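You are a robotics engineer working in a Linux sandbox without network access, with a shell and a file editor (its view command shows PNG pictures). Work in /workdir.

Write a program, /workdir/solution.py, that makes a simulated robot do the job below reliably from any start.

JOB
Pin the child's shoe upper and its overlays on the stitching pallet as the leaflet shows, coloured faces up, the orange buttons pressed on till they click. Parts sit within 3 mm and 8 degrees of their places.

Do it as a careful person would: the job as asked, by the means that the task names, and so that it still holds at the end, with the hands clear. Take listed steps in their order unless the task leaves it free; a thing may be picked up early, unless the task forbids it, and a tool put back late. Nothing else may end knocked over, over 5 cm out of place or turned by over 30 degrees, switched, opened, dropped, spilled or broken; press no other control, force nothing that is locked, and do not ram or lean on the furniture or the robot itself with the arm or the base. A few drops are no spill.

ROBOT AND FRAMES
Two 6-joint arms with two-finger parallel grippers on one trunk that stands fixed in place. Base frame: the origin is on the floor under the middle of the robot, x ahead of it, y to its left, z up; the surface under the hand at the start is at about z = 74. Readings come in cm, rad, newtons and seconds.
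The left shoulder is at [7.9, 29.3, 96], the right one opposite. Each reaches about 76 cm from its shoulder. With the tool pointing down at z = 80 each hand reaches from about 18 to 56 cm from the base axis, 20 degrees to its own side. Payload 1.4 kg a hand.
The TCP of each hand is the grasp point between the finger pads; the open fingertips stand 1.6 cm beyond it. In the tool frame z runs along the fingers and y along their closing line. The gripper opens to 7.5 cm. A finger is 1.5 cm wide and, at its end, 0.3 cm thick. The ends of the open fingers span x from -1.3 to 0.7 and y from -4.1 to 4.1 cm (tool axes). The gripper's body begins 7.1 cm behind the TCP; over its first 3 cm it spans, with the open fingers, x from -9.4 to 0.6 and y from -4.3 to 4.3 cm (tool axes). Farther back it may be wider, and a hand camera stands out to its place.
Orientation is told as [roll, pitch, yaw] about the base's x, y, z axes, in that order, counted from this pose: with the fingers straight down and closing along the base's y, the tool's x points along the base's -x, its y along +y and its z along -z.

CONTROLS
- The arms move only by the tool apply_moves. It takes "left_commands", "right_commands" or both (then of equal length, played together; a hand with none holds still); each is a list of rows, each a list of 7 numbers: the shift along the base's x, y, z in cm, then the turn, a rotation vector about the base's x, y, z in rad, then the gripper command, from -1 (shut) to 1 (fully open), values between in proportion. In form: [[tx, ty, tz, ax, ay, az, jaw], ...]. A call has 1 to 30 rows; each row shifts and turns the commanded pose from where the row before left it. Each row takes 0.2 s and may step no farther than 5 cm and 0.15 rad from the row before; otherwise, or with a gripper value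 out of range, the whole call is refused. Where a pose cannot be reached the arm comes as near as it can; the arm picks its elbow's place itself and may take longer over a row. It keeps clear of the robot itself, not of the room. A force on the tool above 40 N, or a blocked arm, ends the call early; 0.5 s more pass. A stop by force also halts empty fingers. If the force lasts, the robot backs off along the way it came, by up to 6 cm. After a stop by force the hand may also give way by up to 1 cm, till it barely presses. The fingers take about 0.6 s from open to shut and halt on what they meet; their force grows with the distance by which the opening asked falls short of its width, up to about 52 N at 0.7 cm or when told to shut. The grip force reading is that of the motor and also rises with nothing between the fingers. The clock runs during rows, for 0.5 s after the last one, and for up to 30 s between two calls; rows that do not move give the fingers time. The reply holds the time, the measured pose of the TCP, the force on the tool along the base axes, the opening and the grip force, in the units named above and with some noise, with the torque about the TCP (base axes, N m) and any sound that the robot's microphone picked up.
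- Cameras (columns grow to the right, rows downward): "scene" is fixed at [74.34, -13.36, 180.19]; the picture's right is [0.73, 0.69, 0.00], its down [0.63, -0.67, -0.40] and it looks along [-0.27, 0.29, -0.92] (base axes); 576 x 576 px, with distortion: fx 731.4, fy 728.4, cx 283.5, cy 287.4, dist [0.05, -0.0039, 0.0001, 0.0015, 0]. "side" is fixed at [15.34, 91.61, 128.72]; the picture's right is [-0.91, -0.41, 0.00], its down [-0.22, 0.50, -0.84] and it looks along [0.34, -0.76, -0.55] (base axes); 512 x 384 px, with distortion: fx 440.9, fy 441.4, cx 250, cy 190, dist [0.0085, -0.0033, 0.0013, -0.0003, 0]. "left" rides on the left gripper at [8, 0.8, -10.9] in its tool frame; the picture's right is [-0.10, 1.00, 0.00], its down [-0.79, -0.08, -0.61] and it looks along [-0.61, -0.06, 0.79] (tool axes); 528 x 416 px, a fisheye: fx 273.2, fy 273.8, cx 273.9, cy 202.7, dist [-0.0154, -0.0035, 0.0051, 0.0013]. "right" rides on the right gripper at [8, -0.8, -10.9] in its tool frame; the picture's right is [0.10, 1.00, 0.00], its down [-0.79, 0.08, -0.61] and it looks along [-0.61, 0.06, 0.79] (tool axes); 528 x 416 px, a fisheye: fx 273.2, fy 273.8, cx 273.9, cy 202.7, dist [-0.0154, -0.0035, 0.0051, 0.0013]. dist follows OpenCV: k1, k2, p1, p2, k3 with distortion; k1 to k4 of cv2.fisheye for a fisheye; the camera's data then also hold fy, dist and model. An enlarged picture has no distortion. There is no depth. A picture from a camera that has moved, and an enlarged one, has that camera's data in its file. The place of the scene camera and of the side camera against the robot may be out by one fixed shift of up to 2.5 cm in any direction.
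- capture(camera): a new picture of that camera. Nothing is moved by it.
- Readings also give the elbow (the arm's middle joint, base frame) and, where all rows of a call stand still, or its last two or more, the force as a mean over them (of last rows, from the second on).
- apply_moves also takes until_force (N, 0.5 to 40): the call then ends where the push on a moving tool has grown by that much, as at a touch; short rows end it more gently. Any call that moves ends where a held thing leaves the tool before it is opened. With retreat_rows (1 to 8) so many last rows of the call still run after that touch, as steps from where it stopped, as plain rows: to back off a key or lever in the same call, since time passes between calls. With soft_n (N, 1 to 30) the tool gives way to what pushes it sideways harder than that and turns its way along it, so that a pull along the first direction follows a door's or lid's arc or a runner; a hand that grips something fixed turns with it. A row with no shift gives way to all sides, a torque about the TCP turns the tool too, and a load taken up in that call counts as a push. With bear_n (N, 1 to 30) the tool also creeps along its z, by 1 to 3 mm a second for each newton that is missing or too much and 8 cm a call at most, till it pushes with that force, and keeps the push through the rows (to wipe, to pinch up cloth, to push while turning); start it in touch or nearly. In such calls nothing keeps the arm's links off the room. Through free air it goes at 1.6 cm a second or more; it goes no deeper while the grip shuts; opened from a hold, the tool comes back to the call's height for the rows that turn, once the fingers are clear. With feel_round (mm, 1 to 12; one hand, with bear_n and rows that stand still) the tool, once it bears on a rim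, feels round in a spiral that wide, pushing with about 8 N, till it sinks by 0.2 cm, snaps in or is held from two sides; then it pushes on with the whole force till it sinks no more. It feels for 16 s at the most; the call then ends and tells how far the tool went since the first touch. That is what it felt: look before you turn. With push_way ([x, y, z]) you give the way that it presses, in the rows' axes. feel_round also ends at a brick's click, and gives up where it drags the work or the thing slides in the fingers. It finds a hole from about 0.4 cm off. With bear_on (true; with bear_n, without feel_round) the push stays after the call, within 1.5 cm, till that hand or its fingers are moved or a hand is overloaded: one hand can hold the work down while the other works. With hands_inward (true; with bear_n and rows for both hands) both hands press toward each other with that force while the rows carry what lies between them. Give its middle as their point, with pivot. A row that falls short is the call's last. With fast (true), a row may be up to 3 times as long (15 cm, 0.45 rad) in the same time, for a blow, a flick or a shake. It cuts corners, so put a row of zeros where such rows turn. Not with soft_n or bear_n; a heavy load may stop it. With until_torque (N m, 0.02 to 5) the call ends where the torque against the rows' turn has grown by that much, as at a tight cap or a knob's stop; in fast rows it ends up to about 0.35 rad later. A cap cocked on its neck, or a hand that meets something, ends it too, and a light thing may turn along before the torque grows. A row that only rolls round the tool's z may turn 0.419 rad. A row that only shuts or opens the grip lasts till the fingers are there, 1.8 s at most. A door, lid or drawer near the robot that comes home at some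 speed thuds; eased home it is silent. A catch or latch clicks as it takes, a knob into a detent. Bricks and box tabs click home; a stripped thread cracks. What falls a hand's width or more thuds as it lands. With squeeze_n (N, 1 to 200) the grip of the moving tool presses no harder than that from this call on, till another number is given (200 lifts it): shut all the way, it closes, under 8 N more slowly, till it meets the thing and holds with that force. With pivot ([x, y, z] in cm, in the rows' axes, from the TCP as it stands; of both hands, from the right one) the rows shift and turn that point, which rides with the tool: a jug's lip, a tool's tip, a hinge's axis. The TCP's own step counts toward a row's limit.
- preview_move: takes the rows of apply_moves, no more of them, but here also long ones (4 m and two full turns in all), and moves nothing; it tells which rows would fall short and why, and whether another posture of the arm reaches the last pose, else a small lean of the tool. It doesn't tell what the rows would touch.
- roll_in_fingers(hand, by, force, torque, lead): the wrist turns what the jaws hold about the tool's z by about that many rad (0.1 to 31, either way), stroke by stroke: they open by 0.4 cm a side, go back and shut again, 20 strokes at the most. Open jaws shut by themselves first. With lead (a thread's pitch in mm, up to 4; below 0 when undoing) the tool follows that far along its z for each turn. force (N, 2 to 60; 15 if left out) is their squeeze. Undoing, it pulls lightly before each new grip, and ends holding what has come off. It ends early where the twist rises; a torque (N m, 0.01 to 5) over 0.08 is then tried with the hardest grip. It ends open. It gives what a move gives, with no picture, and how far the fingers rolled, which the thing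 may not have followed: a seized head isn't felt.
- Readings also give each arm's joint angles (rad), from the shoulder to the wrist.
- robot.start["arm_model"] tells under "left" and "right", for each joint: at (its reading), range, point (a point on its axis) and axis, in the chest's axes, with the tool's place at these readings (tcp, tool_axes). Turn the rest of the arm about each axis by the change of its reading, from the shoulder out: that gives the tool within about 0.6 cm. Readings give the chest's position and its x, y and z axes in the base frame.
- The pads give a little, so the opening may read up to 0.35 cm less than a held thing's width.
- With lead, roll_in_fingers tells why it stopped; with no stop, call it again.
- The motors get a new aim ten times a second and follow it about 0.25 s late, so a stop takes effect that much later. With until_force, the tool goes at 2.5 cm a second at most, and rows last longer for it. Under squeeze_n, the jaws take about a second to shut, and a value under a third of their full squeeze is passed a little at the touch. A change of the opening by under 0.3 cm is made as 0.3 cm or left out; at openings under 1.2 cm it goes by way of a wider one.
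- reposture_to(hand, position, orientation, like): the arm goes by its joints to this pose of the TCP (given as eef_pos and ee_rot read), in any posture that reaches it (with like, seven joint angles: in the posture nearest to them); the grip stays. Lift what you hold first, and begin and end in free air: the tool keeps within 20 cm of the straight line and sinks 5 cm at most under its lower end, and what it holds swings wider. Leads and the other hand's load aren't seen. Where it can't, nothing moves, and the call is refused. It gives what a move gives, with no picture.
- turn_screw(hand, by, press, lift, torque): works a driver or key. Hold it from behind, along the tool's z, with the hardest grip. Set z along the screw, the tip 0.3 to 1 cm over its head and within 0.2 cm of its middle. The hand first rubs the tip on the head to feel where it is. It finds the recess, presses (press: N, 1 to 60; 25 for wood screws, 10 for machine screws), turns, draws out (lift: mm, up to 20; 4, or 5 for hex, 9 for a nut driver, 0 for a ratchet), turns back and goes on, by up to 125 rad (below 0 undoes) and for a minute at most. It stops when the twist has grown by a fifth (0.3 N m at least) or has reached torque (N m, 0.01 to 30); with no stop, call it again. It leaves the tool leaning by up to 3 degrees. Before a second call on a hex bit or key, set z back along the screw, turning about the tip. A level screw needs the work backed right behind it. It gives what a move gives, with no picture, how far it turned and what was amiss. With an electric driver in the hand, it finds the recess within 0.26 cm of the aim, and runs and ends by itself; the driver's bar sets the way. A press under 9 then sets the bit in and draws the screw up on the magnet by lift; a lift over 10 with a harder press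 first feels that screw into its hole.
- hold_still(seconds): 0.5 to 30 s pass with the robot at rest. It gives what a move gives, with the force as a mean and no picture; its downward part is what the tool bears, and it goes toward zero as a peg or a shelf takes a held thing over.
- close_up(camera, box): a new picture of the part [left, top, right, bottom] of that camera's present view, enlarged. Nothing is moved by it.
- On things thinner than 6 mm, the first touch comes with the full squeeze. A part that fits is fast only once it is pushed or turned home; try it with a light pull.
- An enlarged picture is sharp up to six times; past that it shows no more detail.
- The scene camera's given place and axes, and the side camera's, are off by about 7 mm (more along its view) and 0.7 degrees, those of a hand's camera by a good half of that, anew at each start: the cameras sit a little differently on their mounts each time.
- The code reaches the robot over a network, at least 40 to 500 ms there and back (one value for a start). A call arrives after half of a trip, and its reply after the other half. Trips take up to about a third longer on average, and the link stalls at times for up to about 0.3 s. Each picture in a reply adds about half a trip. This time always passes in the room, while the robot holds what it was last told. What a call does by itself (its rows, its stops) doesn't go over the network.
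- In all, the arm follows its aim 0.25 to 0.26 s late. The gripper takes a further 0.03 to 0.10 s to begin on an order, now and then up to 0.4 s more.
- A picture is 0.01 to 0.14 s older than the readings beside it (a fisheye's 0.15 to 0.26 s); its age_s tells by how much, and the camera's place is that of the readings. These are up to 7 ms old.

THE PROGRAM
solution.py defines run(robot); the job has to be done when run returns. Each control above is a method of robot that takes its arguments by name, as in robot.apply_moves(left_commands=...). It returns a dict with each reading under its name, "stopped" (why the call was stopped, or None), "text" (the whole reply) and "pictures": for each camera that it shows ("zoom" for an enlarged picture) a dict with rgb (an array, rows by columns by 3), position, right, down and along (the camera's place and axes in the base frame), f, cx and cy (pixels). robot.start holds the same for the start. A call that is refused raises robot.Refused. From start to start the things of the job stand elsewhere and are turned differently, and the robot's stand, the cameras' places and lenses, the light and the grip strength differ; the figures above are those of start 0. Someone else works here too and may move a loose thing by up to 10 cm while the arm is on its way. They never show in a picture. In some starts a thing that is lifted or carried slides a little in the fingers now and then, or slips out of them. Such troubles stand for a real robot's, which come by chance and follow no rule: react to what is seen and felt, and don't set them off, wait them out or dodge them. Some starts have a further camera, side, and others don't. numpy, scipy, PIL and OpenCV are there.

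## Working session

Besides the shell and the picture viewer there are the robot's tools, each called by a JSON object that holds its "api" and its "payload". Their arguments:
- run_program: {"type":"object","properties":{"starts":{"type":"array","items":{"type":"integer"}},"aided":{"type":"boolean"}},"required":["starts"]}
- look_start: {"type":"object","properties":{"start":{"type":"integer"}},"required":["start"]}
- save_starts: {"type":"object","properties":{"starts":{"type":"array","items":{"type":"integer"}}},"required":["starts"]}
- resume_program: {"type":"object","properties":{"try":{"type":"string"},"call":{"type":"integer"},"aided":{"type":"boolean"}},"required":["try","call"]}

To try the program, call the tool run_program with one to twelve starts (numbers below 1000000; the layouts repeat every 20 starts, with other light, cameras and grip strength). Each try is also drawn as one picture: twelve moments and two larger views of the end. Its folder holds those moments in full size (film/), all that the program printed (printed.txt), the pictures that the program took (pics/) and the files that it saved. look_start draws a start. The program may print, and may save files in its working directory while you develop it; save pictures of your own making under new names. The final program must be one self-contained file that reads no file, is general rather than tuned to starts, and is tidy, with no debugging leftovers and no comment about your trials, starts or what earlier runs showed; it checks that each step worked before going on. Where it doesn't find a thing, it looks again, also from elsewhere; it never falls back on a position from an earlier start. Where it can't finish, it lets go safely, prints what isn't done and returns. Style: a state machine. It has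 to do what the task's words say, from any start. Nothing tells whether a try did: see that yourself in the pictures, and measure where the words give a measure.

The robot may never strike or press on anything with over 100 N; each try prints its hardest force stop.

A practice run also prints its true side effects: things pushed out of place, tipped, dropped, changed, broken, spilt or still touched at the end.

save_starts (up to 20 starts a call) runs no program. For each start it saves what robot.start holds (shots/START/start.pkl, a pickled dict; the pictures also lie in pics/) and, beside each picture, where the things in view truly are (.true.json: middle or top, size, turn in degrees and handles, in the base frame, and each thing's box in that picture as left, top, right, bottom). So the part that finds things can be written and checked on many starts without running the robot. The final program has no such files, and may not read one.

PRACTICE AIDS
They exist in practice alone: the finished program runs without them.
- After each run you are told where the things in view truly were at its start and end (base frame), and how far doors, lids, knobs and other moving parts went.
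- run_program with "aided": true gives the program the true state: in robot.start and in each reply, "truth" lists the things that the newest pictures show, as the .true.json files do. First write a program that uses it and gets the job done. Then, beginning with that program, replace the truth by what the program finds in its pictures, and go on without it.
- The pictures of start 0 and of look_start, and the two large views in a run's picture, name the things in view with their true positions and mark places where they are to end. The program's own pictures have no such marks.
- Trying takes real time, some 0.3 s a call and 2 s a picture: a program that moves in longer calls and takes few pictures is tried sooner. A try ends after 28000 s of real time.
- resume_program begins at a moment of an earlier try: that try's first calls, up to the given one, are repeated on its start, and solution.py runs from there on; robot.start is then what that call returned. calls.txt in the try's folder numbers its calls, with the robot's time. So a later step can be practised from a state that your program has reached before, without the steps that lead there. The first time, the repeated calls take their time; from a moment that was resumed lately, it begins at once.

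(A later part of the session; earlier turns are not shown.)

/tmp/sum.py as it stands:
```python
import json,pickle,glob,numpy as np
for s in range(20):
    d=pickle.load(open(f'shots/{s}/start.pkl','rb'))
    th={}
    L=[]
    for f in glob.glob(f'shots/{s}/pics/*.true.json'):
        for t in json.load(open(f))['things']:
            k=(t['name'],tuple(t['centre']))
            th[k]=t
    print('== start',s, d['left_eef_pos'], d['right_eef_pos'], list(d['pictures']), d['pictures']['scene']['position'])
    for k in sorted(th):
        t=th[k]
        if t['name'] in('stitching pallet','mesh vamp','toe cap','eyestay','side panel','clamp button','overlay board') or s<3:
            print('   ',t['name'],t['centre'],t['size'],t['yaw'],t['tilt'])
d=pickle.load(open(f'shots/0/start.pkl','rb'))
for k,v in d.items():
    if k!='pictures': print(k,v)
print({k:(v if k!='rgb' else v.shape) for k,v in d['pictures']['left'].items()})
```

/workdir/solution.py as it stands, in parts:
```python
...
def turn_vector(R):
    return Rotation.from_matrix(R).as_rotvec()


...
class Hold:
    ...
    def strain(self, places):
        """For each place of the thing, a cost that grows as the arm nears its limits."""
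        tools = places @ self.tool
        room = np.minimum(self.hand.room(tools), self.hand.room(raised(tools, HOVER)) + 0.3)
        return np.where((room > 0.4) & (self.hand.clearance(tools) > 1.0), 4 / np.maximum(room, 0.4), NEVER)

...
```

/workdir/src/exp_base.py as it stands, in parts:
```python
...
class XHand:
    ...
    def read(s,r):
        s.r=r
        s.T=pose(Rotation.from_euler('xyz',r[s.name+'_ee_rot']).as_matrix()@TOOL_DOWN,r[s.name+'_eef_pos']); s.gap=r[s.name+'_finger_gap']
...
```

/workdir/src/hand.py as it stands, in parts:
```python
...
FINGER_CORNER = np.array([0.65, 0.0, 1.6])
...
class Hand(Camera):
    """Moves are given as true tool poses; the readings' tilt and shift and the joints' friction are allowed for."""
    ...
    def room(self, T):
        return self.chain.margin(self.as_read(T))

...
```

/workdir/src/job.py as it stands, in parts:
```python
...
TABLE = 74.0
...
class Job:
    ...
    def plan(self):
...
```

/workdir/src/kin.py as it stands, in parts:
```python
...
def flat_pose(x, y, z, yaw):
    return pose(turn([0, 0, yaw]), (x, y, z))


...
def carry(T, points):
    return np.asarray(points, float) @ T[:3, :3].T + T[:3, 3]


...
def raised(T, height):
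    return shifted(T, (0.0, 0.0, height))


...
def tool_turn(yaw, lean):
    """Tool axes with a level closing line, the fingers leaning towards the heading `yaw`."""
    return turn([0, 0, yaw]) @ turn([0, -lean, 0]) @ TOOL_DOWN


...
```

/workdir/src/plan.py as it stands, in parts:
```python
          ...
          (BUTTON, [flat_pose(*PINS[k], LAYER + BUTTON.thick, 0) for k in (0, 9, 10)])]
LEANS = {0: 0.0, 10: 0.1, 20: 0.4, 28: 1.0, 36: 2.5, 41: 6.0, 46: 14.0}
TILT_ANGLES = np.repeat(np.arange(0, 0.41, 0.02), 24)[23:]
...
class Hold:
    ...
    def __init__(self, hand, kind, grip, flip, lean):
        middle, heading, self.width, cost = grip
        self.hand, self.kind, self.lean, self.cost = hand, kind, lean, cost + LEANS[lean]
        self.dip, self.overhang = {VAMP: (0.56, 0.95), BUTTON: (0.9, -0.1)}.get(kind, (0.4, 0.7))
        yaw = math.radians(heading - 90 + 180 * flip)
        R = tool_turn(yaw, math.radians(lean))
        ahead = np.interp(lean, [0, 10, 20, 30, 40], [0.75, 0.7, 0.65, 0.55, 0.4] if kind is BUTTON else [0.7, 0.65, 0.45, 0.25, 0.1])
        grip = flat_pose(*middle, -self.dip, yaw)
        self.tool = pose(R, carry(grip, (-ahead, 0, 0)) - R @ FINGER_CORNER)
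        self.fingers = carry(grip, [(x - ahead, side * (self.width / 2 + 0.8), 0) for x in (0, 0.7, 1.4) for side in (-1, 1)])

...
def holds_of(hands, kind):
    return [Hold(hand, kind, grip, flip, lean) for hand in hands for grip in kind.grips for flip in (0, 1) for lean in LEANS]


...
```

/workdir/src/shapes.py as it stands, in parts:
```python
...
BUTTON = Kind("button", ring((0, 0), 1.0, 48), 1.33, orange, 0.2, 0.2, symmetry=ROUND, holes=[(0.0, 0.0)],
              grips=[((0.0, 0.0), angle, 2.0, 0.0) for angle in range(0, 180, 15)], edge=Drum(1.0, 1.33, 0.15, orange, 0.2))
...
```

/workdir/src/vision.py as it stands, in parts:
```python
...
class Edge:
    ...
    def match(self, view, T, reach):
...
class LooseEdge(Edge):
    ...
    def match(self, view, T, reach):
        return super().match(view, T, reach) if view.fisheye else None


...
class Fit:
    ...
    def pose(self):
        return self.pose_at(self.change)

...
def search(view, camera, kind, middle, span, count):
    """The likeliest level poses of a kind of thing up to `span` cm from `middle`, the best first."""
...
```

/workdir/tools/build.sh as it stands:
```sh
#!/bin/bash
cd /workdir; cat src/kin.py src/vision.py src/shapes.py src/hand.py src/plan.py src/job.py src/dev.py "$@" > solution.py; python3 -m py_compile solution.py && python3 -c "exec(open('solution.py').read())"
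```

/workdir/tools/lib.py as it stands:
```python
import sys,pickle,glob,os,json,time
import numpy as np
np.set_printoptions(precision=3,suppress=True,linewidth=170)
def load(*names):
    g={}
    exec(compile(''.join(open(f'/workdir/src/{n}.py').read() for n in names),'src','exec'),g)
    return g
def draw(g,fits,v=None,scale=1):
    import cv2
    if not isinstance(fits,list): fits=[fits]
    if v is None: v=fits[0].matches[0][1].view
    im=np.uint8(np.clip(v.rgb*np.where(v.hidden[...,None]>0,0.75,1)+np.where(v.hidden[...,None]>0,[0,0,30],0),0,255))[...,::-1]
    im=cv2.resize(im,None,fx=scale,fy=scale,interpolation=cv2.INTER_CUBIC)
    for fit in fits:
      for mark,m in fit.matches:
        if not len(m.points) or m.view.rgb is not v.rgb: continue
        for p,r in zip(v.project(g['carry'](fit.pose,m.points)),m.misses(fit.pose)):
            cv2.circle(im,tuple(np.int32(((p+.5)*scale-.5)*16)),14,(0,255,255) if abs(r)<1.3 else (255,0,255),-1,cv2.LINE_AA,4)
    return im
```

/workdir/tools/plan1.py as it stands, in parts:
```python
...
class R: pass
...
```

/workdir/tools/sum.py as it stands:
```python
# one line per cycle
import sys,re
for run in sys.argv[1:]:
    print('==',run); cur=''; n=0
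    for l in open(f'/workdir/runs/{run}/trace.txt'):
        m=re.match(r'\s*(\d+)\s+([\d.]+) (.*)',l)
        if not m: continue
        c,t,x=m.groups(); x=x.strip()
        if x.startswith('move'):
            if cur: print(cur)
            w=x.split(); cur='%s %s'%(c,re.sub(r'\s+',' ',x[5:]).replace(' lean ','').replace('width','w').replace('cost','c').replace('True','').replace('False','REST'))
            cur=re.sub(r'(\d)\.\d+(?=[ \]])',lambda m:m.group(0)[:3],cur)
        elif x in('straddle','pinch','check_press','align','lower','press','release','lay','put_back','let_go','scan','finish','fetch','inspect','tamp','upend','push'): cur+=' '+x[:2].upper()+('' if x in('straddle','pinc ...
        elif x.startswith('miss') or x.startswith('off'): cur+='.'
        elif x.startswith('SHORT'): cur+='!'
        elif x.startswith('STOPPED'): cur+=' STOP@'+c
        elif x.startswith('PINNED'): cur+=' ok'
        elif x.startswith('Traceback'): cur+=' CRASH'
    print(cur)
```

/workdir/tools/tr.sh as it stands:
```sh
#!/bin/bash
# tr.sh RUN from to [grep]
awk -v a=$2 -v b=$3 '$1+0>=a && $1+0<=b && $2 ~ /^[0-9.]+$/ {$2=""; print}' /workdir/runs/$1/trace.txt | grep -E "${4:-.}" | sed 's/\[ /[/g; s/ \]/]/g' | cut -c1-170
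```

```bash
cd /workdir; cat > /tmp/t.py <<'E'
import sys; sys.path.insert(0,'tools')
from plan1 import *
r=R(); r.start=pickle.load(open(f'shots/17/start.pkl','rb'))
hands=[Hand(r,k) for k in('left','right')]
h=hands[1]
for lean in (36,41,44,46,48,50,53):
  for dip,ahead in((0.9,0.4),(1.1,0.6),(1.15,0.8)):
    yaw=math.atan2(27.5,61.5); Rr=tool_turn(yaw,math.radians(lean))
    g=flat_pose(69.4,-1.8,75.3-dip,yaw); T=pose(Rr,carry(g,(-ahead,0,0))-Rr@FINGER_CORNER)
    print(lean,dip,ahead,'room %.2f hover %.2f'%(h.room(T),h.room(raised(T,6))),'cam',carry(T,(8,0,-10.9)).round(1))
E
python3 /tmp/t.py
```

```text
36 0.9 0.4 room -4.42 hover -4.97 cam [56.9 -7.4 80.2]
36 1.1 0.6 room -4.21 hover -4.74 cam [56.7 -7.5 80. ]
36 1.15 0.8 room -4.01 hover -4.53 cam [56.5 -7.6 79.9]
41 0.9 0.4 room -2.37 hover -2.82 cam [56.5 -7.6 79. ]
41 1.1 0.6 room -2.16 hover -2.59 cam [56.3 -7.7 78.8]
41 1.15 0.8 room -1.96 hover -2.39 cam [56.1 -7.7 78.8]
44 0.9 0.4 room -1.19 hover -1.57 cam [56.3 -7.7 78.3]
44 1.1 0.6 room -0.99 hover -1.35 cam [56.1 -7.7 78.1]
44 1.15 0.8 room -0.79 hover -1.14 cam [55.9 -7.8 78. ]
46 0.9 0.4 room -0.43 hover -0.76 cam [56.2 -7.7 77.8]
46 1.1 0.6 room -0.23 hover -0.54 cam [56.  -7.8 77.6]
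46 1.15 0.8 room -0.03 hover -0.33 cam [55.8 -7.9 77.5]
48 0.9 0.4 room 0.30 hover 0.03 cam [56.1 -7.8 77.3]
48 1.1 0.6 room 0.50 hover 0.25 cam [55.9 -7.8 77.1]
48 1.15 0.8 room 0.70 hover 0.46 cam [55.7 -7.9 77.1]
50 0.9 0.4 room 1.01 hover 0.80 cam [56.  -7.8 76.8]
50 1.1 0.6 room 1.21 hover 1.02 cam [55.8 -7.9 76.6]
50 1.15 0.8 room 1.41 hover 1.23 cam [55.6 -8.  76.6]
53 0.9 0.4 room 2.02 hover 1.92 cam [55.9 -7.8 76.1]
53 1.1 0.6 room 2.22 hover 2.13 cam [55.7 -7.9 75.9]
53 1.15 0.8 room 2.41 hover 2.34 cam [55.5 -8.  75.8]
```

```bash
cd /workdir; python3 - <<'E'
import re
p=open('src/plan.py').read()
p=p.replace("36: 2.5, 41: 6.0, 46: 14.0}","36: 2.5, 41: 6.0, 45: 14.0, 49: 20.0}")
p=p.replace("BUTTON: (0.9, -0.1)}","BUTTON: (0.9 if lean < 45 else 1.1, -0.1)}")
p=p.replace("for flip in (0, 1) for lean in LEANS]","for flip in (0, 1) for lean in LEANS\n            if lean < 45 or kind is BUTTON]")
open('src/plan.py','w').write(p)
s=open('tools/sum.py').read()
s=s.replace("'check_press',","'check_press','lift',").replace("'lower','release') else","'lower','release','lift') else")
open('tools/sum.py','w').write(s)
E
cd tools; cd ..; PYTHONPATH=$PYTHONPATH:tools python3 tools/plan3.py 17 0; tools/build.sh
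```

```text
17 va:l20/3 to:r36/13 ey:l36/8 ey:r36/12 si:r0/11>(39,-9) si:l28/4 si:r0/16>(39,-9) si:l36/8 bu:l10/2 bu:l28/4 bu:r49/39>(38,5) bu:r36/7 26s
0 va:l10/2 to:r41/17>(34,-13) to:l20/2 ey:l10/2 ey:l20/2 si:l20/3 si:l36/7 bu:l10/1 bu:l10/2 bu:l10/2 16s
```

{"api": "run_program", "payload": {"starts": [100,102,103,105,107,111,112,117], "aided": true}}

```text
start 100: the program ran to its end; ended at 758 s after 547 calls; force stops 0; side effects: none; picture: runs/012_start100/film.png
truly, at the start (base frame, cm): stitching pallet middle [46.1, 23.2, 75.2], turned -90.0 degrees; mesh vamp middle [49.4, 48.4, 75.9], turned -96.0 degrees; toe cap middle [58.6, -0.8, 75.7], turned -91.0 degrees; eyestay middle [45.3, -0.6, 75.7], turned -1.0 degrees; side panel middle [51.1, 3.7, 75.7], turned 89.0 degrees; eyestay middle [40.3, -0.5, 75.7], turned -1.0 degrees; side panel middle [50.9, -5.1, 75.7], turned -91.0 degrees; clamp button middle [36.3, 49.6, 74.6], turned 86.0 degrees; clamp button middle [33.6, 0.9, 74.6], turned -170.0 degrees; clamp button middle [32.4, 6.6, 74.6], turned -66.0 degrees; thumb screw middle [38.0, -41.8, 77.3], turned -90.0 degrees; last thimble middle [38.0, -36.2, 77.3], turned -90.0 degrees; parts block middle [38.0, -39.0, 76.1], turned -90.0 degrees; last forepart middle [45.5, -59.2, 76.2], turned -86.0 degrees; last stand middle [52.5, -39.0, 75.7], turned -180.0 degrees; last heel middle [40.5, -19.0, 77.0], turned -98.0 degrees
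truly, at the end (base frame, cm): stitching pallet middle [46.2, 23.2, 75.2], turned -90.0 degrees; mesh vamp middle [46.7, 23.2, 75.2], turned -90.0 degrees; toe cap middle [40.3, 23.1, 75.5], turned -90.0 degrees; eyestay middle [49.5, 26.0, 75.5], turned 86.0 degrees; side panel middle [51.0, 29.7, 75.5], turned 98.0 degrees; eyestay middle [49.5, 20.5, 75.5], turned 94.0 degrees; side panel middle [51.0, 16.7, 75.5], turned -98.0 degrees; clamp button middle [39.0, 23.2, 76.3], turned 41.0 degrees; clamp button middle [50.8, 15.6, 76.3], turned 178.0 degrees; clamp button middle [50.8, 30.8, 76.3], turned -80.0 degrees; thumb screw middle [38.0, -41.8, 77.3], turned -90.0 degrees; last forepart middle [45.5, -59.2, 76.2], turned -86.0 degrees; parts block middle [38.0, -39.0, 76.1], turned -90.0 degrees; last thimble middle [38.0, -36.2, 77.3], turned -90.0 degrees; vamp rest middle [48.9, 48.4, 74.8], turned -96.0 degrees

start 102: the program ran to its end; ended at 1456 s after 857 calls; force stops 0; side effects: none; picture: runs/012_start102/film.png
truly, at the start (base frame, cm): stitching pallet middle [46.5, 16.4, 75.2], turned -84.0 degrees; mesh vamp middle [51.5, 44.7, 75.9], turned -87.0 degrees; toe cap middle [61.8, -8.1, 75.7], turned -88.0 degrees; eyestay middle [48.5, -8.5, 75.7], turned 2.0 degrees; side panel middle [54.1, -3.9, 75.7], turned 92.0 degrees; eyestay middle [43.5, -8.6, 75.7], turned 2.0 degrees; side panel middle [54.4, -12.7, 75.7], turned -88.0 degrees; clamp button middle [44.4, 32.1, 74.6], turned 106.0 degrees; clamp button middle [33.3, 34.7, 74.6], turned -54.0 degrees; clamp button middle [34.9, -0.9, 74.6], turned 133.0 degrees; thumb screw middle [38.0, -46.8, 77.3], turned -90.0 degrees; last thimble middle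 [38.0, -41.2, 77.3], turned -90.0 degrees; parts block middle [38.0, -44.0, 76.1], turned -90.0 degrees; last heel middle [40.5, -24.0, 77.0], turned -98.0 degrees; last stand middle [52.5, -44.0, 75.7], turned -180.0 degrees; last forepart middle [45.5, -64.3, 76.2], turned -86.0 degrees
truly, at the end (base frame, cm): stitching pallet middle [46.6, 16.4, 75.2], turned -84.0 degrees; mesh vamp middle [47.1, 16.6, 75.2], turned -84.0 degrees; toe cap middle [40.8, 15.9, 75.5], turned -84.0 degrees; eyestay middle [50.2, 14.0, 75.5], turned 100.0 degrees; side panel middle [50.7, 23.5, 75.5], turned 103.0 degrees; eyestay middle [49.6, 19.6, 75.5], turned 92.0 degrees; side panel middle [52.0, 10.5, 75.5], turned -92.0 degrees; clamp button middle [50.4, 24.5, 76.3], turned 69.0 degrees; clamp button middle [39.4, 15.7, 76.3], turned -11.0 degrees; clamp button middle [51.9, 9.3, 76.3], turned 127.0 degrees; thumb screw middle [38.0, -46.8, 77.3], turned -90.0 degrees; cleat middle [37.5, 63.4, 75.7], turned -90.0 degrees; parts block middle [38.0, -44.0, 76.1], turned -90.0 degrees; last thimble middle [38.0, -41.2, 77.3], turned -90.0 degrees; short stud middle [37.5, 68.6, 75.8], turned -90.0 degrees; short stud middle [42.5, 63.4, 75.8], turned -90.0 degrees

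start 103: the program ran to its end; ended at 801 s after 573 calls; force stops 0; side effects: none; picture: runs/012_start103/film.png
truly, at the start (base frame, cm): stitching pallet middle [52.4, 15.6, 75.2], turned -88.0 degrees; mesh vamp middle [56.6, 44.1, 75.9], turned -105.0 degrees; toe cap middle [60.4, -7.7, 75.7], turned -89.0 degrees; eyestay middle [47.1, -7.9, 75.7], turned 1.0 degrees; side panel middle [52.8, -3.4, 75.7], turned 91.0 degrees; eyestay middle [42.1, -7.9, 75.7], turned 1.0 degrees; side panel middle [52.9, -12.2, 75.7], turned -89.0 degrees; clamp button middle [41.4, 41.8, 74.6], turned 87.0 degrees; clamp button middle [58.1, 31.2, 74.6], turned -86.0 degrees; clamp button middle [34.6, 7.2, 74.6], turned -7.0 degrees; last heel middle [45.5, -24.0, 77.0], turned -98.0 degrees; overlay board middle [51.6, -7.8, 74.8], turned -89.0 degrees; last thimble middle [43.0, -41.2, 77.3], turned -90.0 degrees; instep block middle [59.3, -24.1, 75.3], turned -84.0 degrees; parts block middle [43.0, -44.0, 76.1], turned -90.0 degrees; vamp rest middle [56.1, 44.2, 74.8], turned -105.0 degrees
truly, at the end (base frame, cm): stitching pallet middle [52.4, 15.6, 75.2], turned -88.0 degrees; mesh vamp middle [52.9, 15.6, 75.2], turned -88.0 degrees; toe cap middle [46.7, 15.5, 75.5], turned -88.0 degrees; eyestay middle [55.6, 18.6, 75.5], turned 88.0 degrees; side panel middle [57.0, 22.3, 75.5], turned 100.0 degrees; eyestay middle [55.8, 13.0, 75.5], turned 96.0 degrees; side panel middle [57.5, 9.3, 75.5], turned -96.0 degrees; clamp button middle [56.7, 23.4, 76.3], turned 46.0 degrees; clamp button middle [57.3, 8.2, 76.3], turned -159.0 degrees; clamp button middle [45.2, 15.3, 76.3], turned 11.0 degrees; thumb screw middle [43.0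, -46.8, 77.3], turned -90.0 degrees; cleat middle [42.5, 63.4, 75.7], turned -90.0 degrees; short stud middle [42.5, 68.6, 75.8], turned -90.0 degrees; last thimble middle [43.0, -41.2, 77.3], turned -90.0 degrees; parts block middle [43.0, -44.0, 76.1], turned -90.0 degrees

start 105: the program ran to its end; ended at 965 s after 562 calls; force stops 0; side effects: none; picture: runs/012_start105/film.png
truly, at the start (base frame, cm): stitching pallet middle [41.2, 22.9, 75.2], turned -89.0 degrees; mesh vamp middle [44.6, 47.8, 75.9], turned -95.0 degrees; toe cap middle [57.1, -2.8, 75.7], turned -85.0 degrees; eyestay middle [43.9, -4.0, 75.7], turned 5.0 degrees; side panel middle [49.2, 0.9, 75.7], turned 95.0 degrees; eyestay middle [39.0, -4.5, 75.7], turned 5.0 degrees; side panel middle [50.0, -7.9, 75.7], turned -85.0 degrees; clamp button middle [29.1, 45.8, 74.6], turned -126.0 degrees; clamp button middle [24.5, 40.6, 74.6], turned -105.0 degrees; clamp button middle [29.7, -7.1, 74.6], turned -78.0 degrees; thumb screw middle [33.0, -41.8, 77.3], turned -90.0 degrees; last thimble middle [33.0, -36.2, 77.3], turned -90.0 degrees; parts block middle [33.0, -39.0, 76.1], turned -90.0 degrees; last stand middle [47.5, -39.0, 75.7], turned -180.0 degrees; last heel middle [35.5, -19.0, 77.0], turned -98.0 degrees; last forepart middle [40.5, -59.3, 76.2], turned -86.0 degrees
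truly, at the end (base frame, cm): stitching pallet middle [41.2, 22.9, 75.2], turned -89.0 degrees; mesh vamp middle [41.8, 22.9, 75.2], turned -89.0 degrees; toe cap middle [35.5, 22.8, 75.5], turned -90.0 degrees; eyestay middle [44.6, 25.7, 75.5], turned 88.0 degrees; side panel middle [46.0, 29.5, 75.5], turned 99.0 degrees; eyestay middle [44.6, 20.3, 75.5], turned 95.0 degrees; side panel middle [46.1, 16.5, 75.5], turned -97.0 degrees; clamp button middle [34.0, 22.8, 76.3], turned 99.0 degrees; clamp button middle [45.7, 30.6, 76.3], turned 90.0 degrees; clamp button middle [46.0, 15.4, 76.3], turned -89.0 degrees; thumb screw middle [33.0, -41.8, 77.3], turned -90.0 degrees; cleat middle [32.5, 68.4, 75.7], turned -90.0 degrees; parts block middle [33.0, -39.0, 76.1], turned -90.0 degrees; last thimble middle [33.0, -36.2, 77.3], turned -90.0 degrees; short stud middle [37.5, 68.4, 75.8], turned -90.0 degrees; last forepart middle [40.5, -59.3, 76.2], turned -86.0 degrees

start 107: the program ran to its end; ended at 956 s after 543 calls; force stops 0; side effects: none; picture: runs/012_start107/film.png
truly, at the start (base frame, cm): stitching pallet middle [49.7, 1.8, 75.2], turned -97.0 degrees; mesh vamp middle [47.0, 30.4, 75.9], turned -64.0 degrees; toe cap middle [59.3, -22.6, 75.7], turned -86.0 degrees; eyestay middle [46.1, -23.5, 75.7], turned 4.0 degrees; side panel middle [51.5, -18.8, 75.7], turned 94.0 degrees; eyestay middle [41.2, -23.9, 75.7], turned 4.0 degrees; side panel middle [52.1, -27.5, 75.7], turned -86.0 degrees; clamp button middle [30.0, -12.2, 74.6], turned 10.0 degrees; clamp button middle [31.7, 4.3, 74.6], turned 150.0 degrees; clamp button middle [33.4, -17.6, 74.6], turned -129.0 degrees; last heel middle [40.5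, -39.0, 77.0], turned -98.0 degrees; overlay board middle [50.6, -23.2, 74.8], turned -86.0 degrees; instep block middle [54.3, -39.1, 75.3], turned -84.0 degrees; last thimble middle [38.0, -56.2, 77.3], turned -90.0 degrees; parts block middle [38.0, -59.0, 76.1], turned -90.0 degrees; vamp rest middle [46.6, 30.2, 74.8], turned -64.0 degrees
truly, at the end (base frame, cm): stitching pallet middle [49.7, 1.8, 75.2], turned -97.0 degrees; mesh vamp middle [50.3, 1.8, 75.2], turned -97.0 degrees; toe cap middle [44.0, 2.5, 75.5], turned -97.0 degrees; eyestay middle [53.3, 4.3, 75.5], turned -101.0 degrees; side panel middle [55.3, 7.8, 75.5], turned 91.0 degrees; eyestay middle [52.7, -1.3, 75.5], turned -93.0 degrees; side panel middle [53.7, -5.2, 75.5], turned -105.0 degrees; clamp button middle [55.2, 8.8, 76.3], turned 20.0 degrees; clamp button middle [42.6, 2.6, 76.3], turned 159.0 degrees; clamp button middle [53.4, -6.3, 76.3], turned -180.0 degrees; short stud middle [37.5, 53.6, 75.8], turned -90.0 degrees; cleat middle [37.5, 48.4, 75.7], turned -90.0 degrees; thumb screw middle [38.0, -61.8, 77.3], turned -90.0 degrees; last thimble middle [38.0, -56.2, 77.3], turned -90.0 degrees; parts block middle [38.0, -59.0, 76.1], turned -90.0 degrees; cleat middle [42.5, 53.6, 75.7], turned -90.0 degrees

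start 111: the program ran to its end; ended at 871 s after 603 calls; force stops 0; side effects: none; picture: runs/012_start111/film.png
truly, at the start (base frame, cm): stitching pallet middle [58.6, 22.7, 75.2], turned 179.0 degrees; mesh vamp middle [54.5, 47.9, 75.9], turned -88.0 degrees; toe cap middle [57.3, -2.3, 75.7], turned -90.0 degrees; eyestay middle [44.1, -2.4, 75.7], turned 0.0 degrees; side panel middle [49.8, 2.1, 75.7], turned 90.0 degrees; eyestay middle [39.1, -2.4, 75.7], turned 0.0 degrees; side panel middle [49.8, -6.7, 75.7], turned -90.0 degrees; clamp button middle [39.3, 38.7, 74.6], turned 0.0 degrees; clamp button middle [40.6, 22.4, 74.6], turned 178.0 degrees; clamp button middle [38.0, 11.0, 74.6], turned -11.0 degrees; thumb screw middle [43.0, -41.8, 77.3], turned -90.0 degrees; last thimble middle [43.0, -36.2, 77.3], turned -90.0 degrees; parts block middle [43.0, -39.0, 76.1], turned -90.0 degrees; last heel middle [45.5, -19.0, 77.0], turned -98.0 degrees; last forepart middle [50.5, -59.2, 76.2], turned -86.0 degrees; last stand middle [57.5, -39.0, 75.7], turned -180.0 degrees
truly, at the end (base frame, cm): stitching pallet middle [58.6, 22.7, 75.2], turned 179.0 degrees; mesh vamp middle [58.6, 22.2, 75.2], turned 179.0 degrees; toe cap middle [58.7, 28.5, 75.5], turned 179.0 degrees; eyestay middle [61.4, 19.4, 75.5], turned 174.0 degrees; side panel middle [52.0, 18.1, 75.5], turned 171.0 degrees; eyestay middle [55.8, 19.5, 75.5], turned 3.0 degrees; side panel middle [65.1, 17.8, 75.5], turned 7.0 degrees; clamp button middle [50.9, 18.2, 76.3], turned -17.0 degrees; clamp button middle [58.8, 29.9, 76.3], turned -111.0 degrees; clamp button middle [66.2, 17.9, 76.3], turned 62.0 degrees; thumb screw middle [43.0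, -41.8, 77.3], turned -90.0 degrees; cleat middle [42.5, 68.4, 75.7], turned -90.0 degrees; parts block middle [43.0, -39.0, 76.1], turned -90.0 degrees; last thimble middle [43.0, -36.2, 77.3], turned -90.0 degrees; short stud middle [42.5, 73.6, 75.8], turned -90.0 degrees

start 112: the program ran to its end; ended at 1017 s after 738 calls; force stops 0; side effects: none; picture: runs/012_start112/film.png
truly, at the start (base frame, cm): stitching pallet middle [54.0, 12.4, 75.2], turned 95.0 degrees; mesh vamp middle [52.1, 40.6, 75.9], turned -97.0 degrees; toe cap middle [58.6, -13.9, 75.7], turned -89.0 degrees; eyestay middle [45.4, -14.2, 75.7], turned 1.0 degrees; side panel middle [51.0, -9.7, 75.7], turned 91.0 degrees; eyestay middle [40.4, -14.3, 75.7], turned 1.0 degrees; side panel middle [51.2, -18.5, 75.7], turned -89.0 degrees; clamp button middle [31.4, 13.5, 74.6], turned -23.0 degrees; clamp button middle [32.5, 21.0, 74.6], turned -78.0 degrees; clamp button middle [37.4, 18.2, 74.6], turned 88.0 degrees; thumb screw middle [38.0, -51.8, 77.3], turned -90.0 degrees; cleat middle [37.5, 58.4, 75.7], turned -90.0 degrees; last thimble middle [38.0, -46.2, 77.3], turned -90.0 degrees; parts block middle [38.0, -49.0, 76.1], turned -90.0 degrees; short stud middle [42.5, 58.4, 75.8], turned -90.0 degrees; short stud middle [37.5, 63.6, 75.8], turned -90.0 degrees
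truly, at the end (base frame, cm): stitching pallet middle [54.1, 12.4, 75.2], turned 95.0 degrees; mesh vamp middle [53.5, 12.5, 75.2], turned 95.0 degrees; toe cap middle [59.8, 13.0, 75.5], turned 95.0 degrees; eyestay middle [51.0, 9.4, 75.5], turned 91.0 degrees; side panel middle [48.7, 18.6, 75.5], turned 87.0 degrees; eyestay middle [50.6, 15.0, 75.5], turned 99.0 degrees; side panel middle [49.9, 5.5, 75.5], turned -76.0 degrees; clamp button middle [61.2, 13.1, 76.3], turned 56.0 degrees; clamp button middle [50.1, 4.4, 76.3], turned -29.0 degrees; clamp button middle [48.7, 19.6, 76.3], turned 138.0 degrees; thumb screw middle [38.0, -51.8, 77.3], turned -90.0 degrees; cleat middle [37.5, 58.4, 75.7], turned -90.0 degrees; last thimble middle [38.0, -46.2, 77.3], turned -90.0 degrees; parts block middle [38.0, -49.0, 76.1], turned -90.0 degrees; short stud middle [37.5, 63.6, 75.8], turned -90.0 degrees; short stud middle [42.5, 58.4, 75.8], turned -90.0 degrees
lift was stopped: stopped in row 4 (left hand): the held thing left the tool; the commanded pose is now the measured one
lift was stopped: stopped in row 4 (left hand): the held thing left the tool; the commanded pose is now the measured one

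start 117: the program ran to its end; ended at 1014 s after 723 calls; force stops 0; side effects: none; picture: runs/012_start117/film.png
truly, at the start (base frame, cm): stitching pallet middle [54.0, 7.0, 75.2], turned -90.0 degrees; mesh vamp middle [55.5, 35.6, 75.9], turned -83.0 degrees; toe cap middle [62.1, -15.2, 75.7], turned -83.0 degrees; eyestay middle [48.9, -16.7, 75.7], turned 7.0 degrees; side panel middle [54.1, -11.7, 75.7], turned 97.0 degrees; eyestay middle [44.0, -17.3, 75.7], turned 7.0 degrees; side panel middle [55.1, -20.4, 75.7], turned -83.0 degrees; clamp button middle [37.5, 10.9, 74.6], turned -39.0 degrees; clamp button middle [36.9, 22.6, 74.6], turned 85.0 degrees; clamp button middle [69.4, -1.8, 74.6], turned 66.0 degrees; last heel middle [45.5, -34.0, 77.0], turned -98.0 degrees; overlay board middle [53.4, -16.2, 74.8], turned -83.0 degrees; vamp rest middle [55.0, 35.6, 74.8], turned -83.0 degrees; instep block middle [59.3, -34.1, 75.3], turned -84.0 degrees; last thimble middle [43.0, -51.2, 77.3], turned -90.0 degrees
truly, at the end (base frame, cm): stitching pallet middle [54.0, 7.0, 75.2], turned -90.0 degrees; mesh vamp middle [54.6, 7.0, 75.2], turned -90.0 degrees; toe cap middle [48.2, 7.1, 75.5], turned -90.0 degrees; eyestay middle [57.3, 9.9, 75.5], turned 86.0 degrees; side panel middle [58.8, 0.4, 75.5], turned -98.0 degrees; eyestay middle [57.4, 4.3, 75.5], turned 94.0 degrees; side panel middle [58.9, 13.6, 75.5], turned 98.0 degrees; clamp button middle [58.7, 14.6, 76.3], turned -112.0 degrees; clamp button middle [46.8, 7.0, 76.3], turned 130.0 degrees; clamp button middle [69.4, -1.8, 74.6], turned 66.0 degrees; thumb screw middle [43.0, -56.8, 77.3], turned -90.0 degrees; cleat middle [42.5, 53.4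, 75.7], turned -90.0 degrees; short stud middle [42.5, 58.6, 75.8], turned -90.0 degrees; last thimble middle [43.0, -51.2, 77.3], turned -90.0 degrees; parts block middle [43.0, -54.0, 76.1], turned -90.0 degrees; short stud middle [47.5, 53.4, 75.8], turned -90.0 degrees
The button or its place is out of reach.
Not done: the button is not pinned.
```

```bash
cd /workdir; cp -r src src_bak4; python3 tools/sum.py 012_start{100,102,103,105,107,111,112,117}
```

```text
== 012_start100
23 vamp left10 w 6.8 c 1.5 [47.4 50.7] -> [45.0 25.2]  ST. PI LI AL.... LO.. RE ok
86 toe cap left36 w 3.1 c 11.2 [55.3 1.5] -> [37.8 25.3]  ST. PI LI AL... LO.. RE ok
140 eyestay left10 w 1.8 c 1.6 [38.6 2. ] -> [48.3 22.4]  ST. PI LI AL... LO.. RE ok
190 eyestay left10 w 1.8 c 1.9 [43.6 1.8] -> [48.3 28.0]  ST. PI LI AL... LO.. RE ok
248 side panel left20 w 4.2 c 2.1 [49.3 6.1 ] -> [49.8 31.8]  ST. PI LET
271 side panel left20 w 4.2 c 2.1 [49.4 6.2] -> [49.8 31.8]  ST. PI LI AL... LO.. RE ok
316 side panel left28 w 4.2 c 3.6 [49.1 -2.6] -> [49.8 18.6]  ST. PI LI AL.... LO.. RE ok
373 button left10 w 2.0 c 1.3 [35.2 51.4] -> [37.8 25.3]  ST. PI LI AL.... LO.. PRE RE ok
434 button left10 w 2.0 c 1.6 [31.3 9.2] -> [49.7 32.9]  ST. PI LI AL... LO.. PRE RE ok
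491 button left10 w 2.0 c 1.7 [32.3 3.7] -> [49.6 17.6 ]  ST. PI LI AL... LO.. PRE RE ok FIN
== 012_start102
24 vamp left10 w 6.8 c 1.6 [49.8 45.3] -> [45.3 17.2]  ST. PI LI AL... LO.. RE ok
130 toe cap right36 w 3.1 c 14.0 [59.6 -7.5] -> [38.2 16.4]  ST. PI LI AL... LO.. RE ok
205 eyestay left28 w 1.8 c 3.5 [42.7 -8.1] -> [48.3 20.3]  ST. PI LET
235 eyestay left28 w 1.8 c 3.5 [42.9 -8.1] -> [48.3 20.3]  ST. PI LI AL...... LO.. RE ok
356 eyestay left36 w 1.8 c 7.0 [47.8 -7.9] -> [48.9 14.8 ]  ST. PI LI AL... LO.. RE ok
417 side panel left36 w 4.2 c 6.9 [53.3 -3.3] -> [49.4 24.2]  ST. PI LI AL.... LO.. RE ok
483 side panel right20 w 4.2 c 10.1 [ 53.6 -12.2 ] -> [32.5 -6.7] REST ST. PI LI LAY LET
521 side panel left20 w 4.2 c 2.1 [32.7 -6.6 ] -> [50.8 11.2]  ST. PI LI AL... LO.. RE ok
574 button left0 w 2.0 c 1.3 [32.0 35.3 ] -> [38.2 16.4]  ST.. PI LI AL.... LO.. PRE RE ok
644 button left10 w 2.0 c 1.5 [43.2 32.7 ] -> [49.2 25.3]  ST. PI LI AL.... LO.. AL... LO.. PRE RE ok
786 button left20 w 2.0 c 2.1 [34.0 -0.5] -> [50.8 10.1]  ST. PI LI AL... LO.. PRE RE ok FIN
== 012_start103
23 vamp left20 w 6.8 c 3.1 [58.0 42.3] -> [53.9 13.5]  ST. PI LI AL... LO.. RE ok
78 toe cap right36 w 3.2 c 10.6 [60.7 -9.4] -> [46.7 13.2]  ST.. PI LI AL... LO.. RE ok
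136 eyestay left28 w 1.8 c 3.8 [43.8 -9.5] -> [57.7 11.2]  ST. PI LI AL... LO.. RE ok
186 eyestay left28 w 1.8 c 5.2 [48.6 -9.4 ] -> [57.1 16.5]  ST.. PI LI AL... LO.. RE ok
246 side panel left36 w 4.2 c 6.6 [54.5 -5.0] -> [58.5 20.3]  ST. PI LI AL... LO.. RE ok
301 side panel right28 w 4.2 c 14.2 [ 54.4 -13.7] -> [37.8 12.2] REST ST. PI LI LAY LET
337 side panel left28 w 4.2 c 4.3 [38.0 12.3] -> [59.3 7.5]  ST. PI LI AL... LO.. RE ok
394 button left10 w 2.0 c 1.6 [36.2 5.7 ] -> [46.7 13.2]  ST.. PI LI AL... LO.. PRE RE ok
452 button left20 w 2.0 c 3.1 [42.9 39.1] -> [58.3 21.4]  ST. PI LI AL... LO.. PRE RE ok
514 button left28 w 2.0 c 5.4 [60.0 29.5] -> [59.2 6.4]  ST. PI LI AL... LO.. PRE RE ok FIN
== 012_start105
24 vamp left10 w 6.8 c 1.5 [45.6 48.0] -> [42.8 23.0]  ST. PI LI AL... LO.. RE ok
71 toe cap right36 w 3.2 c 11.4 [57.4 -2.7] -> [35.6 22.9 ]  ST.. PI LI AL... LO.. RE ok
135 eyestay left20 w 1.8 c 2.0 [40.5 -4.5] -> [46.2 20.2]  ST.. PI LI AL... LO.. RE ok
188 eyestay left20 w 1.8 c 2.5 [45.5 -4.0] -> [46.1 25.9]  ST.. PI LET
219 eyestay left20 w 1.8 c 2.6 [45.8 -4.0] -> [46.1 25.9]  ST.. PI LI AL... LO.. RE ok
282 side panel left20 w 4.2 c 2.9 [50.9 0.9] -> [47.5 29.7 ]  ST. PI LI AL... LO.. RE ok
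333 side panel left36 w 4.2 c 8.6 [51.7 -7.9] -> [47.7 16.5]  ST.. PI LI AL... LO.. RE ok
386 button left0 w 2.0 c 1.5 [26.0 40.6] -> [35.6 22.9 ]  ST. PI LI AL.. LO.. PRE RE ok
439 button left0 w 2.0 c 1.8 [26.0 40.6] -> [47.3 30.7]  ST.. PI LI AL... LO.. PRE RE ok
504 button left10 w 2.0 c 1.8 [31.4 -7.1] -> [47.6 15.4]  ST.. PI LI AL... LO.. PRE RE ok FIN
== 012_start107
22 vamp left20 w 6.7 c 2.2 [47.3 29.5] -> [50.7 1.0]  ST. PI LI AL... LO.. RE ok
71 toe cap right28 w 3.2 c 5.9 [ 59.2 -23.4 ] -> [43.6 1.8]  ST. PI LI AL... LO.. RE ok
118 eyestay right28 w 1.8 c 4.4 [ 42.2 -24.9] -> [53.8 -2.1]  ST. PI LI AL... LO.. RE ok
171 eyestay right36 w 1.8 c 9.4 [ 47.4 -24.3] -> [54.4 3.4]  ST. PI LI AL... LO.. RE ok
221 side panel right28 w 4.2 c 3.7 [ 53.4 -28.4] -> [54.8 -6.0]  ST. PI LI AL... LO.. RE ok
269 side panel right20 w 4.2 c 10.9 [ 52.7 -19.5] -> [33.5 -2.7] REST ST. PI LI LAY LET
306 side panel left20 w 4.2 c 3.2 [33.7 -3.1] -> [56.3 7.0]  ST. PI LI AL... LO.. RE ok
358 button left10 w 2.0 c 1.5 [32.7 3.3] -> [43.6 1.8]  ST. PI LI AL... LO.. PRE RE ok
420 button left20 w 2.0 c 3.0 [ 31.1 -13.1] -> [56.2 8.1]  ST. PI LI AL... LO.. PRE RE ok
482 button right20 w 2.0 c 3.0 [ 34.6 -18.5] -> [54.6 -7.0]  ST. PI LI AL... LO.. PRE RE ok FIN
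== 012_start111
24 vamp left20 w 6.8 c 3.1 [57.1 46.3] -> [61.5 21.3]  ST. PI LI AL.... LO.. RE ok
89 toe cap right36 w 3.1 c 16.9 [58.5 -3.9] -> [38.8 20.3] REST ST. PI LI LAY LET
126 toe cap left20 w 3.1 c 3.2 [39.5 19.8] -> [61.8 28.5]  ST. PI LI AL... LO.. RE ok
175 eyestay left20 w 1.8 c 3.0 [41.5 -3.8] -> [58.6 18.1 ]  ST. PI LI AL... LO.. RE ok
230 eyestay left28 w 1.8 c 21.0 [46.5 -3.9] -> [64.2 17.9 ]  ST. PI LI AL... LO.. RE ok
287 side panel left20 w 4.2 c 3.4 [52.4 0.5] -> [54.8 16.7]  ST. PI LI AL... LO.. RE ok
338 side panel left36 w 5.1 c 16.9 [52.2 -8.3] -> [67.9 16.2]  ST. PI LI AL.. LO.. RE ok
388 button left10 w 2.0 c 1.5 [42.3 37.6 ] -> [53.7 16.9]  ST.. PI LI AL... LO.. AL... LO.. PRE RE ok
477 button left20 w 2.0 c 2.5 [43.6 21.0] -> [61.8 28.5]  ST. PI LI AL... LO.. PRE RE ok
538 button left36 w 2.0 c 7.1 [40.7 9.6] -> [69.0 16.3]  ST. PI LI AL... LO.. PRE RE ok FIN
== 012_start112
24 vamp left10 w 6.8 c 9.0 [52.0 42.7] -> [52.0 42.7] REST ST. PI LI LAY LET
62 vamp left20 w 6.8 c 2.3 [52.8 42.6] -> [54.2 14.6]  ST. PI LI AL.... LO.. RE ok
113 toe cap right28 w 3.2 c 18.0 [ 57.0 -12.0] -> [36. 2.7] REST ST. PI LI LAY LET
148 toe cap left28 w 3.1 c 6.7 [35.4 2.0] -> [61.4 15.2 ]  ST. PI LET
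170 toe cap left28 w 2.6 c 7.9 [36.7 1.7] -> [61.4 15.2 ]  ST. PI LI! STOP@187 LET
195 toe cap left20 w 2.6 c 8.3 [37.2 1.7] -> [61.4 15.2 ]  ST... PI LI! STOP@221 LET
230 toe cap left36 w 3.2 c 8.3 [37.3 1.8] -> [61.4 15.2 ]  ST.. PI LI AL... LO.. RE ok
288 eyestay left28 w 1.8 c 3.7 [ 40.2 -13.1 ] -> [50.9 17.2]  ST. PI LI AL... LO.. RE ok
343 eyestay left36 w 1.8 c 6.6 [ 45.2 -12.9] -> [51.4 11.6]  ST.. PI LI AL... LO.. RE ok
398 side panel right28 w 4.2 c 3.9 [ 51.0 -17.1] -> [49.9 7.7 ]  ST. PI LI AL... LO.. RE ok
447 side panel right20 w 4.2 c 9.3 [50.7 -8.3] -> [33.0 9.2] REST ST. PI LI LAY LET
483 side panel left10 w 4.2 c 1.5 [33.1 8.9] -> [48.9 20.8 ]  ST LET
500 side panel left20 w 4.2 c 1.8 [36.7 13.7] -> [48.9 20.8 ]  ST. PI LI AL... LO.. RE ok
547 button left0 w 2.0 c 1.7 [32.7 23.4 ] -> [48.9 21.8]  ST. PI LI AL.... LO.. PRE RE ok
612 button left20 w 2.0 c 2.4 [32.7 23.4] -> [50.2 6.6]  ST.. PI LI AL... LO.. PRE RE ok
670 button left28 w 2.0 c 5.0 [31.5 15.8] -> [61.4 15.2 ]  ST.. PI LI AL... LO.. PRE RE ok FIN
== 012_start117
57 vamp left20 w 6.7 c 3.2 [54.7 38.5] -> [54.1 10.0]  ST. PI LI AL... LO.. RE ok
113 toe cap right36 w 1.9 c 16.3 [ 60.7 -12.3] -> [46.9 10.0]  ST. PI LI AL... LO.. RE ok
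169 eyestay right10 w 1.8 c 11.9 [ 49. -13.8] -> [36.5 -3. ] REST ST. PI LI LAY LET
208 eyestay left28 w 1.8 c 4.0 [37.1 -2.6] -> [57.4 12.8]  ST.. PI LI AL... LO.. AL.. LO.. RE ok
276 eyestay left36 w 1.8 c 12.5 [ 44.0 -14.3] -> [57.5 7.2]  ST.. PI LI AL... LO.. RE ok
339 side panel right20 w 4.2 c 12.1 [ 55.1 -17.6] -> [37.2 -1. ] REST ST.. PI LI LAY LET
381 side panel left28 w 4.2 c 4.2 [37.6 -0.7 ] -> [58.9 16.6]  ST. PI LI AL... LO.. RE ok
434 side panel right20 w 4.2 c 18.6 [54.1 -8.7] -> [37.7 -2. ] REST ST. PI LI LAY LET
469 side panel left36 w 4.2 c 10.6 [38.3 -1.6] -> [59.0 3.5 ]  ST. PI LI AL.... LO.. RE ok
541 button left10 w 2.0 c 2.0 [37.0 25.3] -> [46.9 10.0]  ST. PI LET
567 button left20 w 2.0 c 2.0 [37.2 25.4] -> [46.9 10.0]  ST.. PI LI AL... LO.. PRE RE ok
627 button left28 w 2.0 c 4.2 [37.7 13.9] -> [58.8 17.7]  ST. PI LI AL... LO.. AL... LO.. PRE RE ok
723 button right36 w 2.0 c 1000.0 [69.2 1.5] -> [58.9 2.4 ]  FIN
```

```bash
cd /workdir; tools/tr.sh 012_start117 0 57 "bias|mount|study|survey|scene|pallet"; cat > /tmp/t.py <<'E'
import sys; sys.path.insert(0,'tools')
from lib import *
import base64
g={}; exec(compile(open('solution.py').read(),'solution.py','exec'),g); globals().update(g)
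states=pickle.load(open('runs/012_start117/states.pkl','rb'))
n,name,blob=[s for s in states if s[1]=='plan'][-1]
class R: start={}
j=g['load_job'](blob,R())
for h in j.hands: print(h.name,h.bias,np.degrees(turn_vector(h.level)),h.chain.base, h.chain.upper,h.chain.lower)
print(j.places[0])
P=np.array(j.places)
best=sorted(j.holds,key=lambda h:-h.hand.room(P[0]@h.tool))[:6]
for h in best: print(h.hand.name,h.lean,h.hand.room(P[0]@h.tool),h.hand.room(raised(P[0]@h.tool,6)),h.strain(P))
E
python3 /tmp/t.py
```

```text
0  survey
7  scene pallet [54.13 10.05 75.76] 0.91
8  study
12  mount False [8.05 -0.8 -10.96]
14  survey
18  scene pallet [54.14 10.05 75.78] 0.90
19  study
23  mount False [8.05 -0.8 -10.96]
25  survey
30  scene pallet [54.15 10.05 75.82] 0.88
31  study
36  mount False [8.05 -0.8 -10.96]
38  survey
42  scene pallet [54.11 10.06 75.69] 0.94
43  study
47  mount True [7.6 -1.04 -10.82]
49  pallet [53.74 5.75 74.12] [(183, 209), (34, 44), (384, 387)] doubt 0.019 True
49  bias [0.12 -3.49 -0.22] [2.04 -2.34 1.38]
55  mount True [7.83 0.71 -11.28]
57  pallet [53.84 7.93 74.56] [(180, 191), (29, 40), (351, 356)] doubt 0.016 True
57  bias [0.21 -2.75 0.05] [-3.46 -1.52 1.45]
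left [ 0.22 -3.29 -0.42] [-3.01 -1.43  1.44] [ 6.01 30.   95.99] 26.402905143184523 25.223187744613092
right [ 0.25 -3.37 -0.02] [ 1.43 -1.23  1.38] [  6.01 -30.    95.99] 26.404965442128493 25.215925523367172
[[ 0.97 -0.26  0.   69.27]
 [ 0.26  0.97  0.    1.51]
 [ 0.    0.    1.   75.33]
 [ 0.    0.    0.    1.  ]]
right 49 -0.060152467150153655 -0.328805150541271 [1000.]
right 49 -0.25522681109234924 -0.5230992458870816 [1000.]
right 49 -0.9794920561739247 -1.2704963376554446 [1000.]
right 45 -1.5591292120383997 -1.9350086961683672 [1000.]
right 49 -1.561783154524278 -1.8508568616077739 [1000.]
right 45 -1.73827998634804 -2.1132696457335385 [1000.]
```

```bash
cd /workdir; tools/tr.sh 012_start112 148 250 "move|off|grip|gap|overhang|part|STOP|SHORT"
```

```text
148  move toe cap left lean 28 width 3.15 cost 6.7 [35.49 2.08] -> [61.44 15.2] True
156  part [36.45 2.17 74.13] tilt [-0.2 -0.3] moved [0.04 0.05 -0.] [(124, 164), (12, 26)]
156  off [-0.02 -0.23 1.25] [0.01 0. -0.05]
158  at grip [-0.03 -0.14 0.14] [-1.3, 1.1, 3.9]
159  gap 2.53 width 3.15
161  part [37.68 1.84 74.23] tilt [-0.7 0.7] moved [1.16 -0.26 0.11] [(84, 105), (7, 24)]
170  move toe cap left lean 28 width 2.65 cost 7.9 [36.75 1.77] -> [61.44 15.2] True
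178  part [37.76 1.84 74.16] tilt [-0.2 -0.] moved [-0. -0.04 0.09] [(120, 157), (9, 24)]
178  off [0. -0.05 1.08] [-0.02 -0.01 -0.01]
183  at grip [0.13 -0.14 0.1] [-1.4, 0.9, 3.8]
184  gap 2.26 width 2.65
186  part [38.19 1.93 73.98] tilt [-1.6 2.] moved [0.54 -0.08 -0.19] [(73, 96), (8, 20)]
186  overhang -0.21
187  SHORT []
187  STOPPED stopped in row 4 (left hand): the held thing left the tool; the commanded pose is now the measured one
195  move toe cap left lean 20 width 2.65 cost 8.3 [37.29 1.76] -> [61.44 15.2] True
204  part [37.89 1.72 74.34] tilt [-0.1 -0.9] moved [-0.29 -0.18 0.3] [(101, 136), (23, 24)]
204  off [0.29 0.25 0.71] [-0.03 -0.01 -0.04]
208  part [38.13 1.81 74.19] tilt [0.4 -0.7] moved [0.24 0.09 -0.15] [(121, 140), (11, 24)]
208  off [-0.28 -0.18 1.37] [0.03 0.01 -0.]
212  part [38.16 1.82 74.17] tilt [0.2 -1.] moved [0.03 0.01 -0.02] [(116, 138), (14, 24)]
212  off [0.03 -0.04 1.12] [-0. -0. -0.02]
217  at grip [0.06 -0.08 0.07] [-1.0, 1.7, 3.3]
218  gap 2.38 width 2.65
220  part [38.1 1.78 74.05] tilt [0.3 0.1] moved [-0.02 0.03 -0.08] [(57, 80), (10, 24)]
220  overhang -0.00
221  SHORT []
221  STOPPED stopped in row 4 (left hand): the held thing left the tool; the commanded pose is now the measured one
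230  move toe cap left lean 36 width 3.2 cost 8.3 [37.36 1.88] -> [61.43 15.2] True
239  part [37.67 1.78 74.17] tilt [0.7 0.2] moved [-0.34 0.09 0.17] [(122, 177), (31, 36)]
239  off [0.27 0.05 0.96] [0.03 -0. -0.01]
244  part [37.7 1.82 74.13] tilt [0.7 0.3] moved [0.02 0.04 -0.04] [(116, 182), (30, 36)]
244  off [-0.02 -0.14 1.18] [-0. 0. -0.01]
248  at grip [-0.02 -0.12 0.02] [-1.9, 1.5, 4.3]
249  gap 3.12 width 3.2
```

```bash
cd /workdir; cat > tools/grips.py <<'E'
import sys,re,glob
pat=sys.argv[1]
for f in sorted(sum([glob.glob(f'runs/{a}*/trace.txt') for a in sys.argv[2:]],[])):
    cur=None; laid=False
    for l in open(f):
        m=re.match(r'\s*(\d+)\s+([\d.]+) (.*)',l)
        if not m: continue
        c,t,x=m.groups(); x=x.strip()
        if x.startswith('move'):
            if cur: print(cur)
            cur=None; st=0
            if re.search(pat,x): cur=f.split('/')[1][:3]+'_'+f.split('/')[1][9:]+' '+c+' '+' '.join(x.split('cost')[0].split()[1:]).replace('lean ','').replace('width ','w')+(' TABLE' if laid else '')
        elif x=='lay': laid=True
        elif x.startswith('PINNED'):
            laid=False
            if cur: cur+=' OK'
        elif not cur: continue
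        elif x.startswith('at grip'): cur+=' z'+x.split(']')[0].split()[-1]
        elif x.startswith('gap'): w=x.split(); cur+=' dgap %.2f'%(float(w[1])-float(w[3])); st=1
        elif x.startswith('part') and st==1: cur+=' mv'+re.sub(r'\s+',' ',x.split('moved')[1].split(']')[0])+']'; st=2
        elif x.startswith('overhang'): cur+=' oh'+x.split()[1]
        elif x.startswith('STOPPED'): cur+=' DROP'
        elif x=='lift': cur+=' lift'
    if cur: print(cur)
E
python3 tools/grips.py "toe cap" 009 010 011 012
```

```text
Traceback (most recent call last):
  File "/workdir/tools/grips.py", line 19, in <module>
    elif x.startswith('gap'): w=x.split(); cur+=' dgap %.2f'%(float(w[1])-float(w[3])); st=1
                                                                          ~~~~~^^^^^^
ValueError: could not convert string to float: 'width'
```

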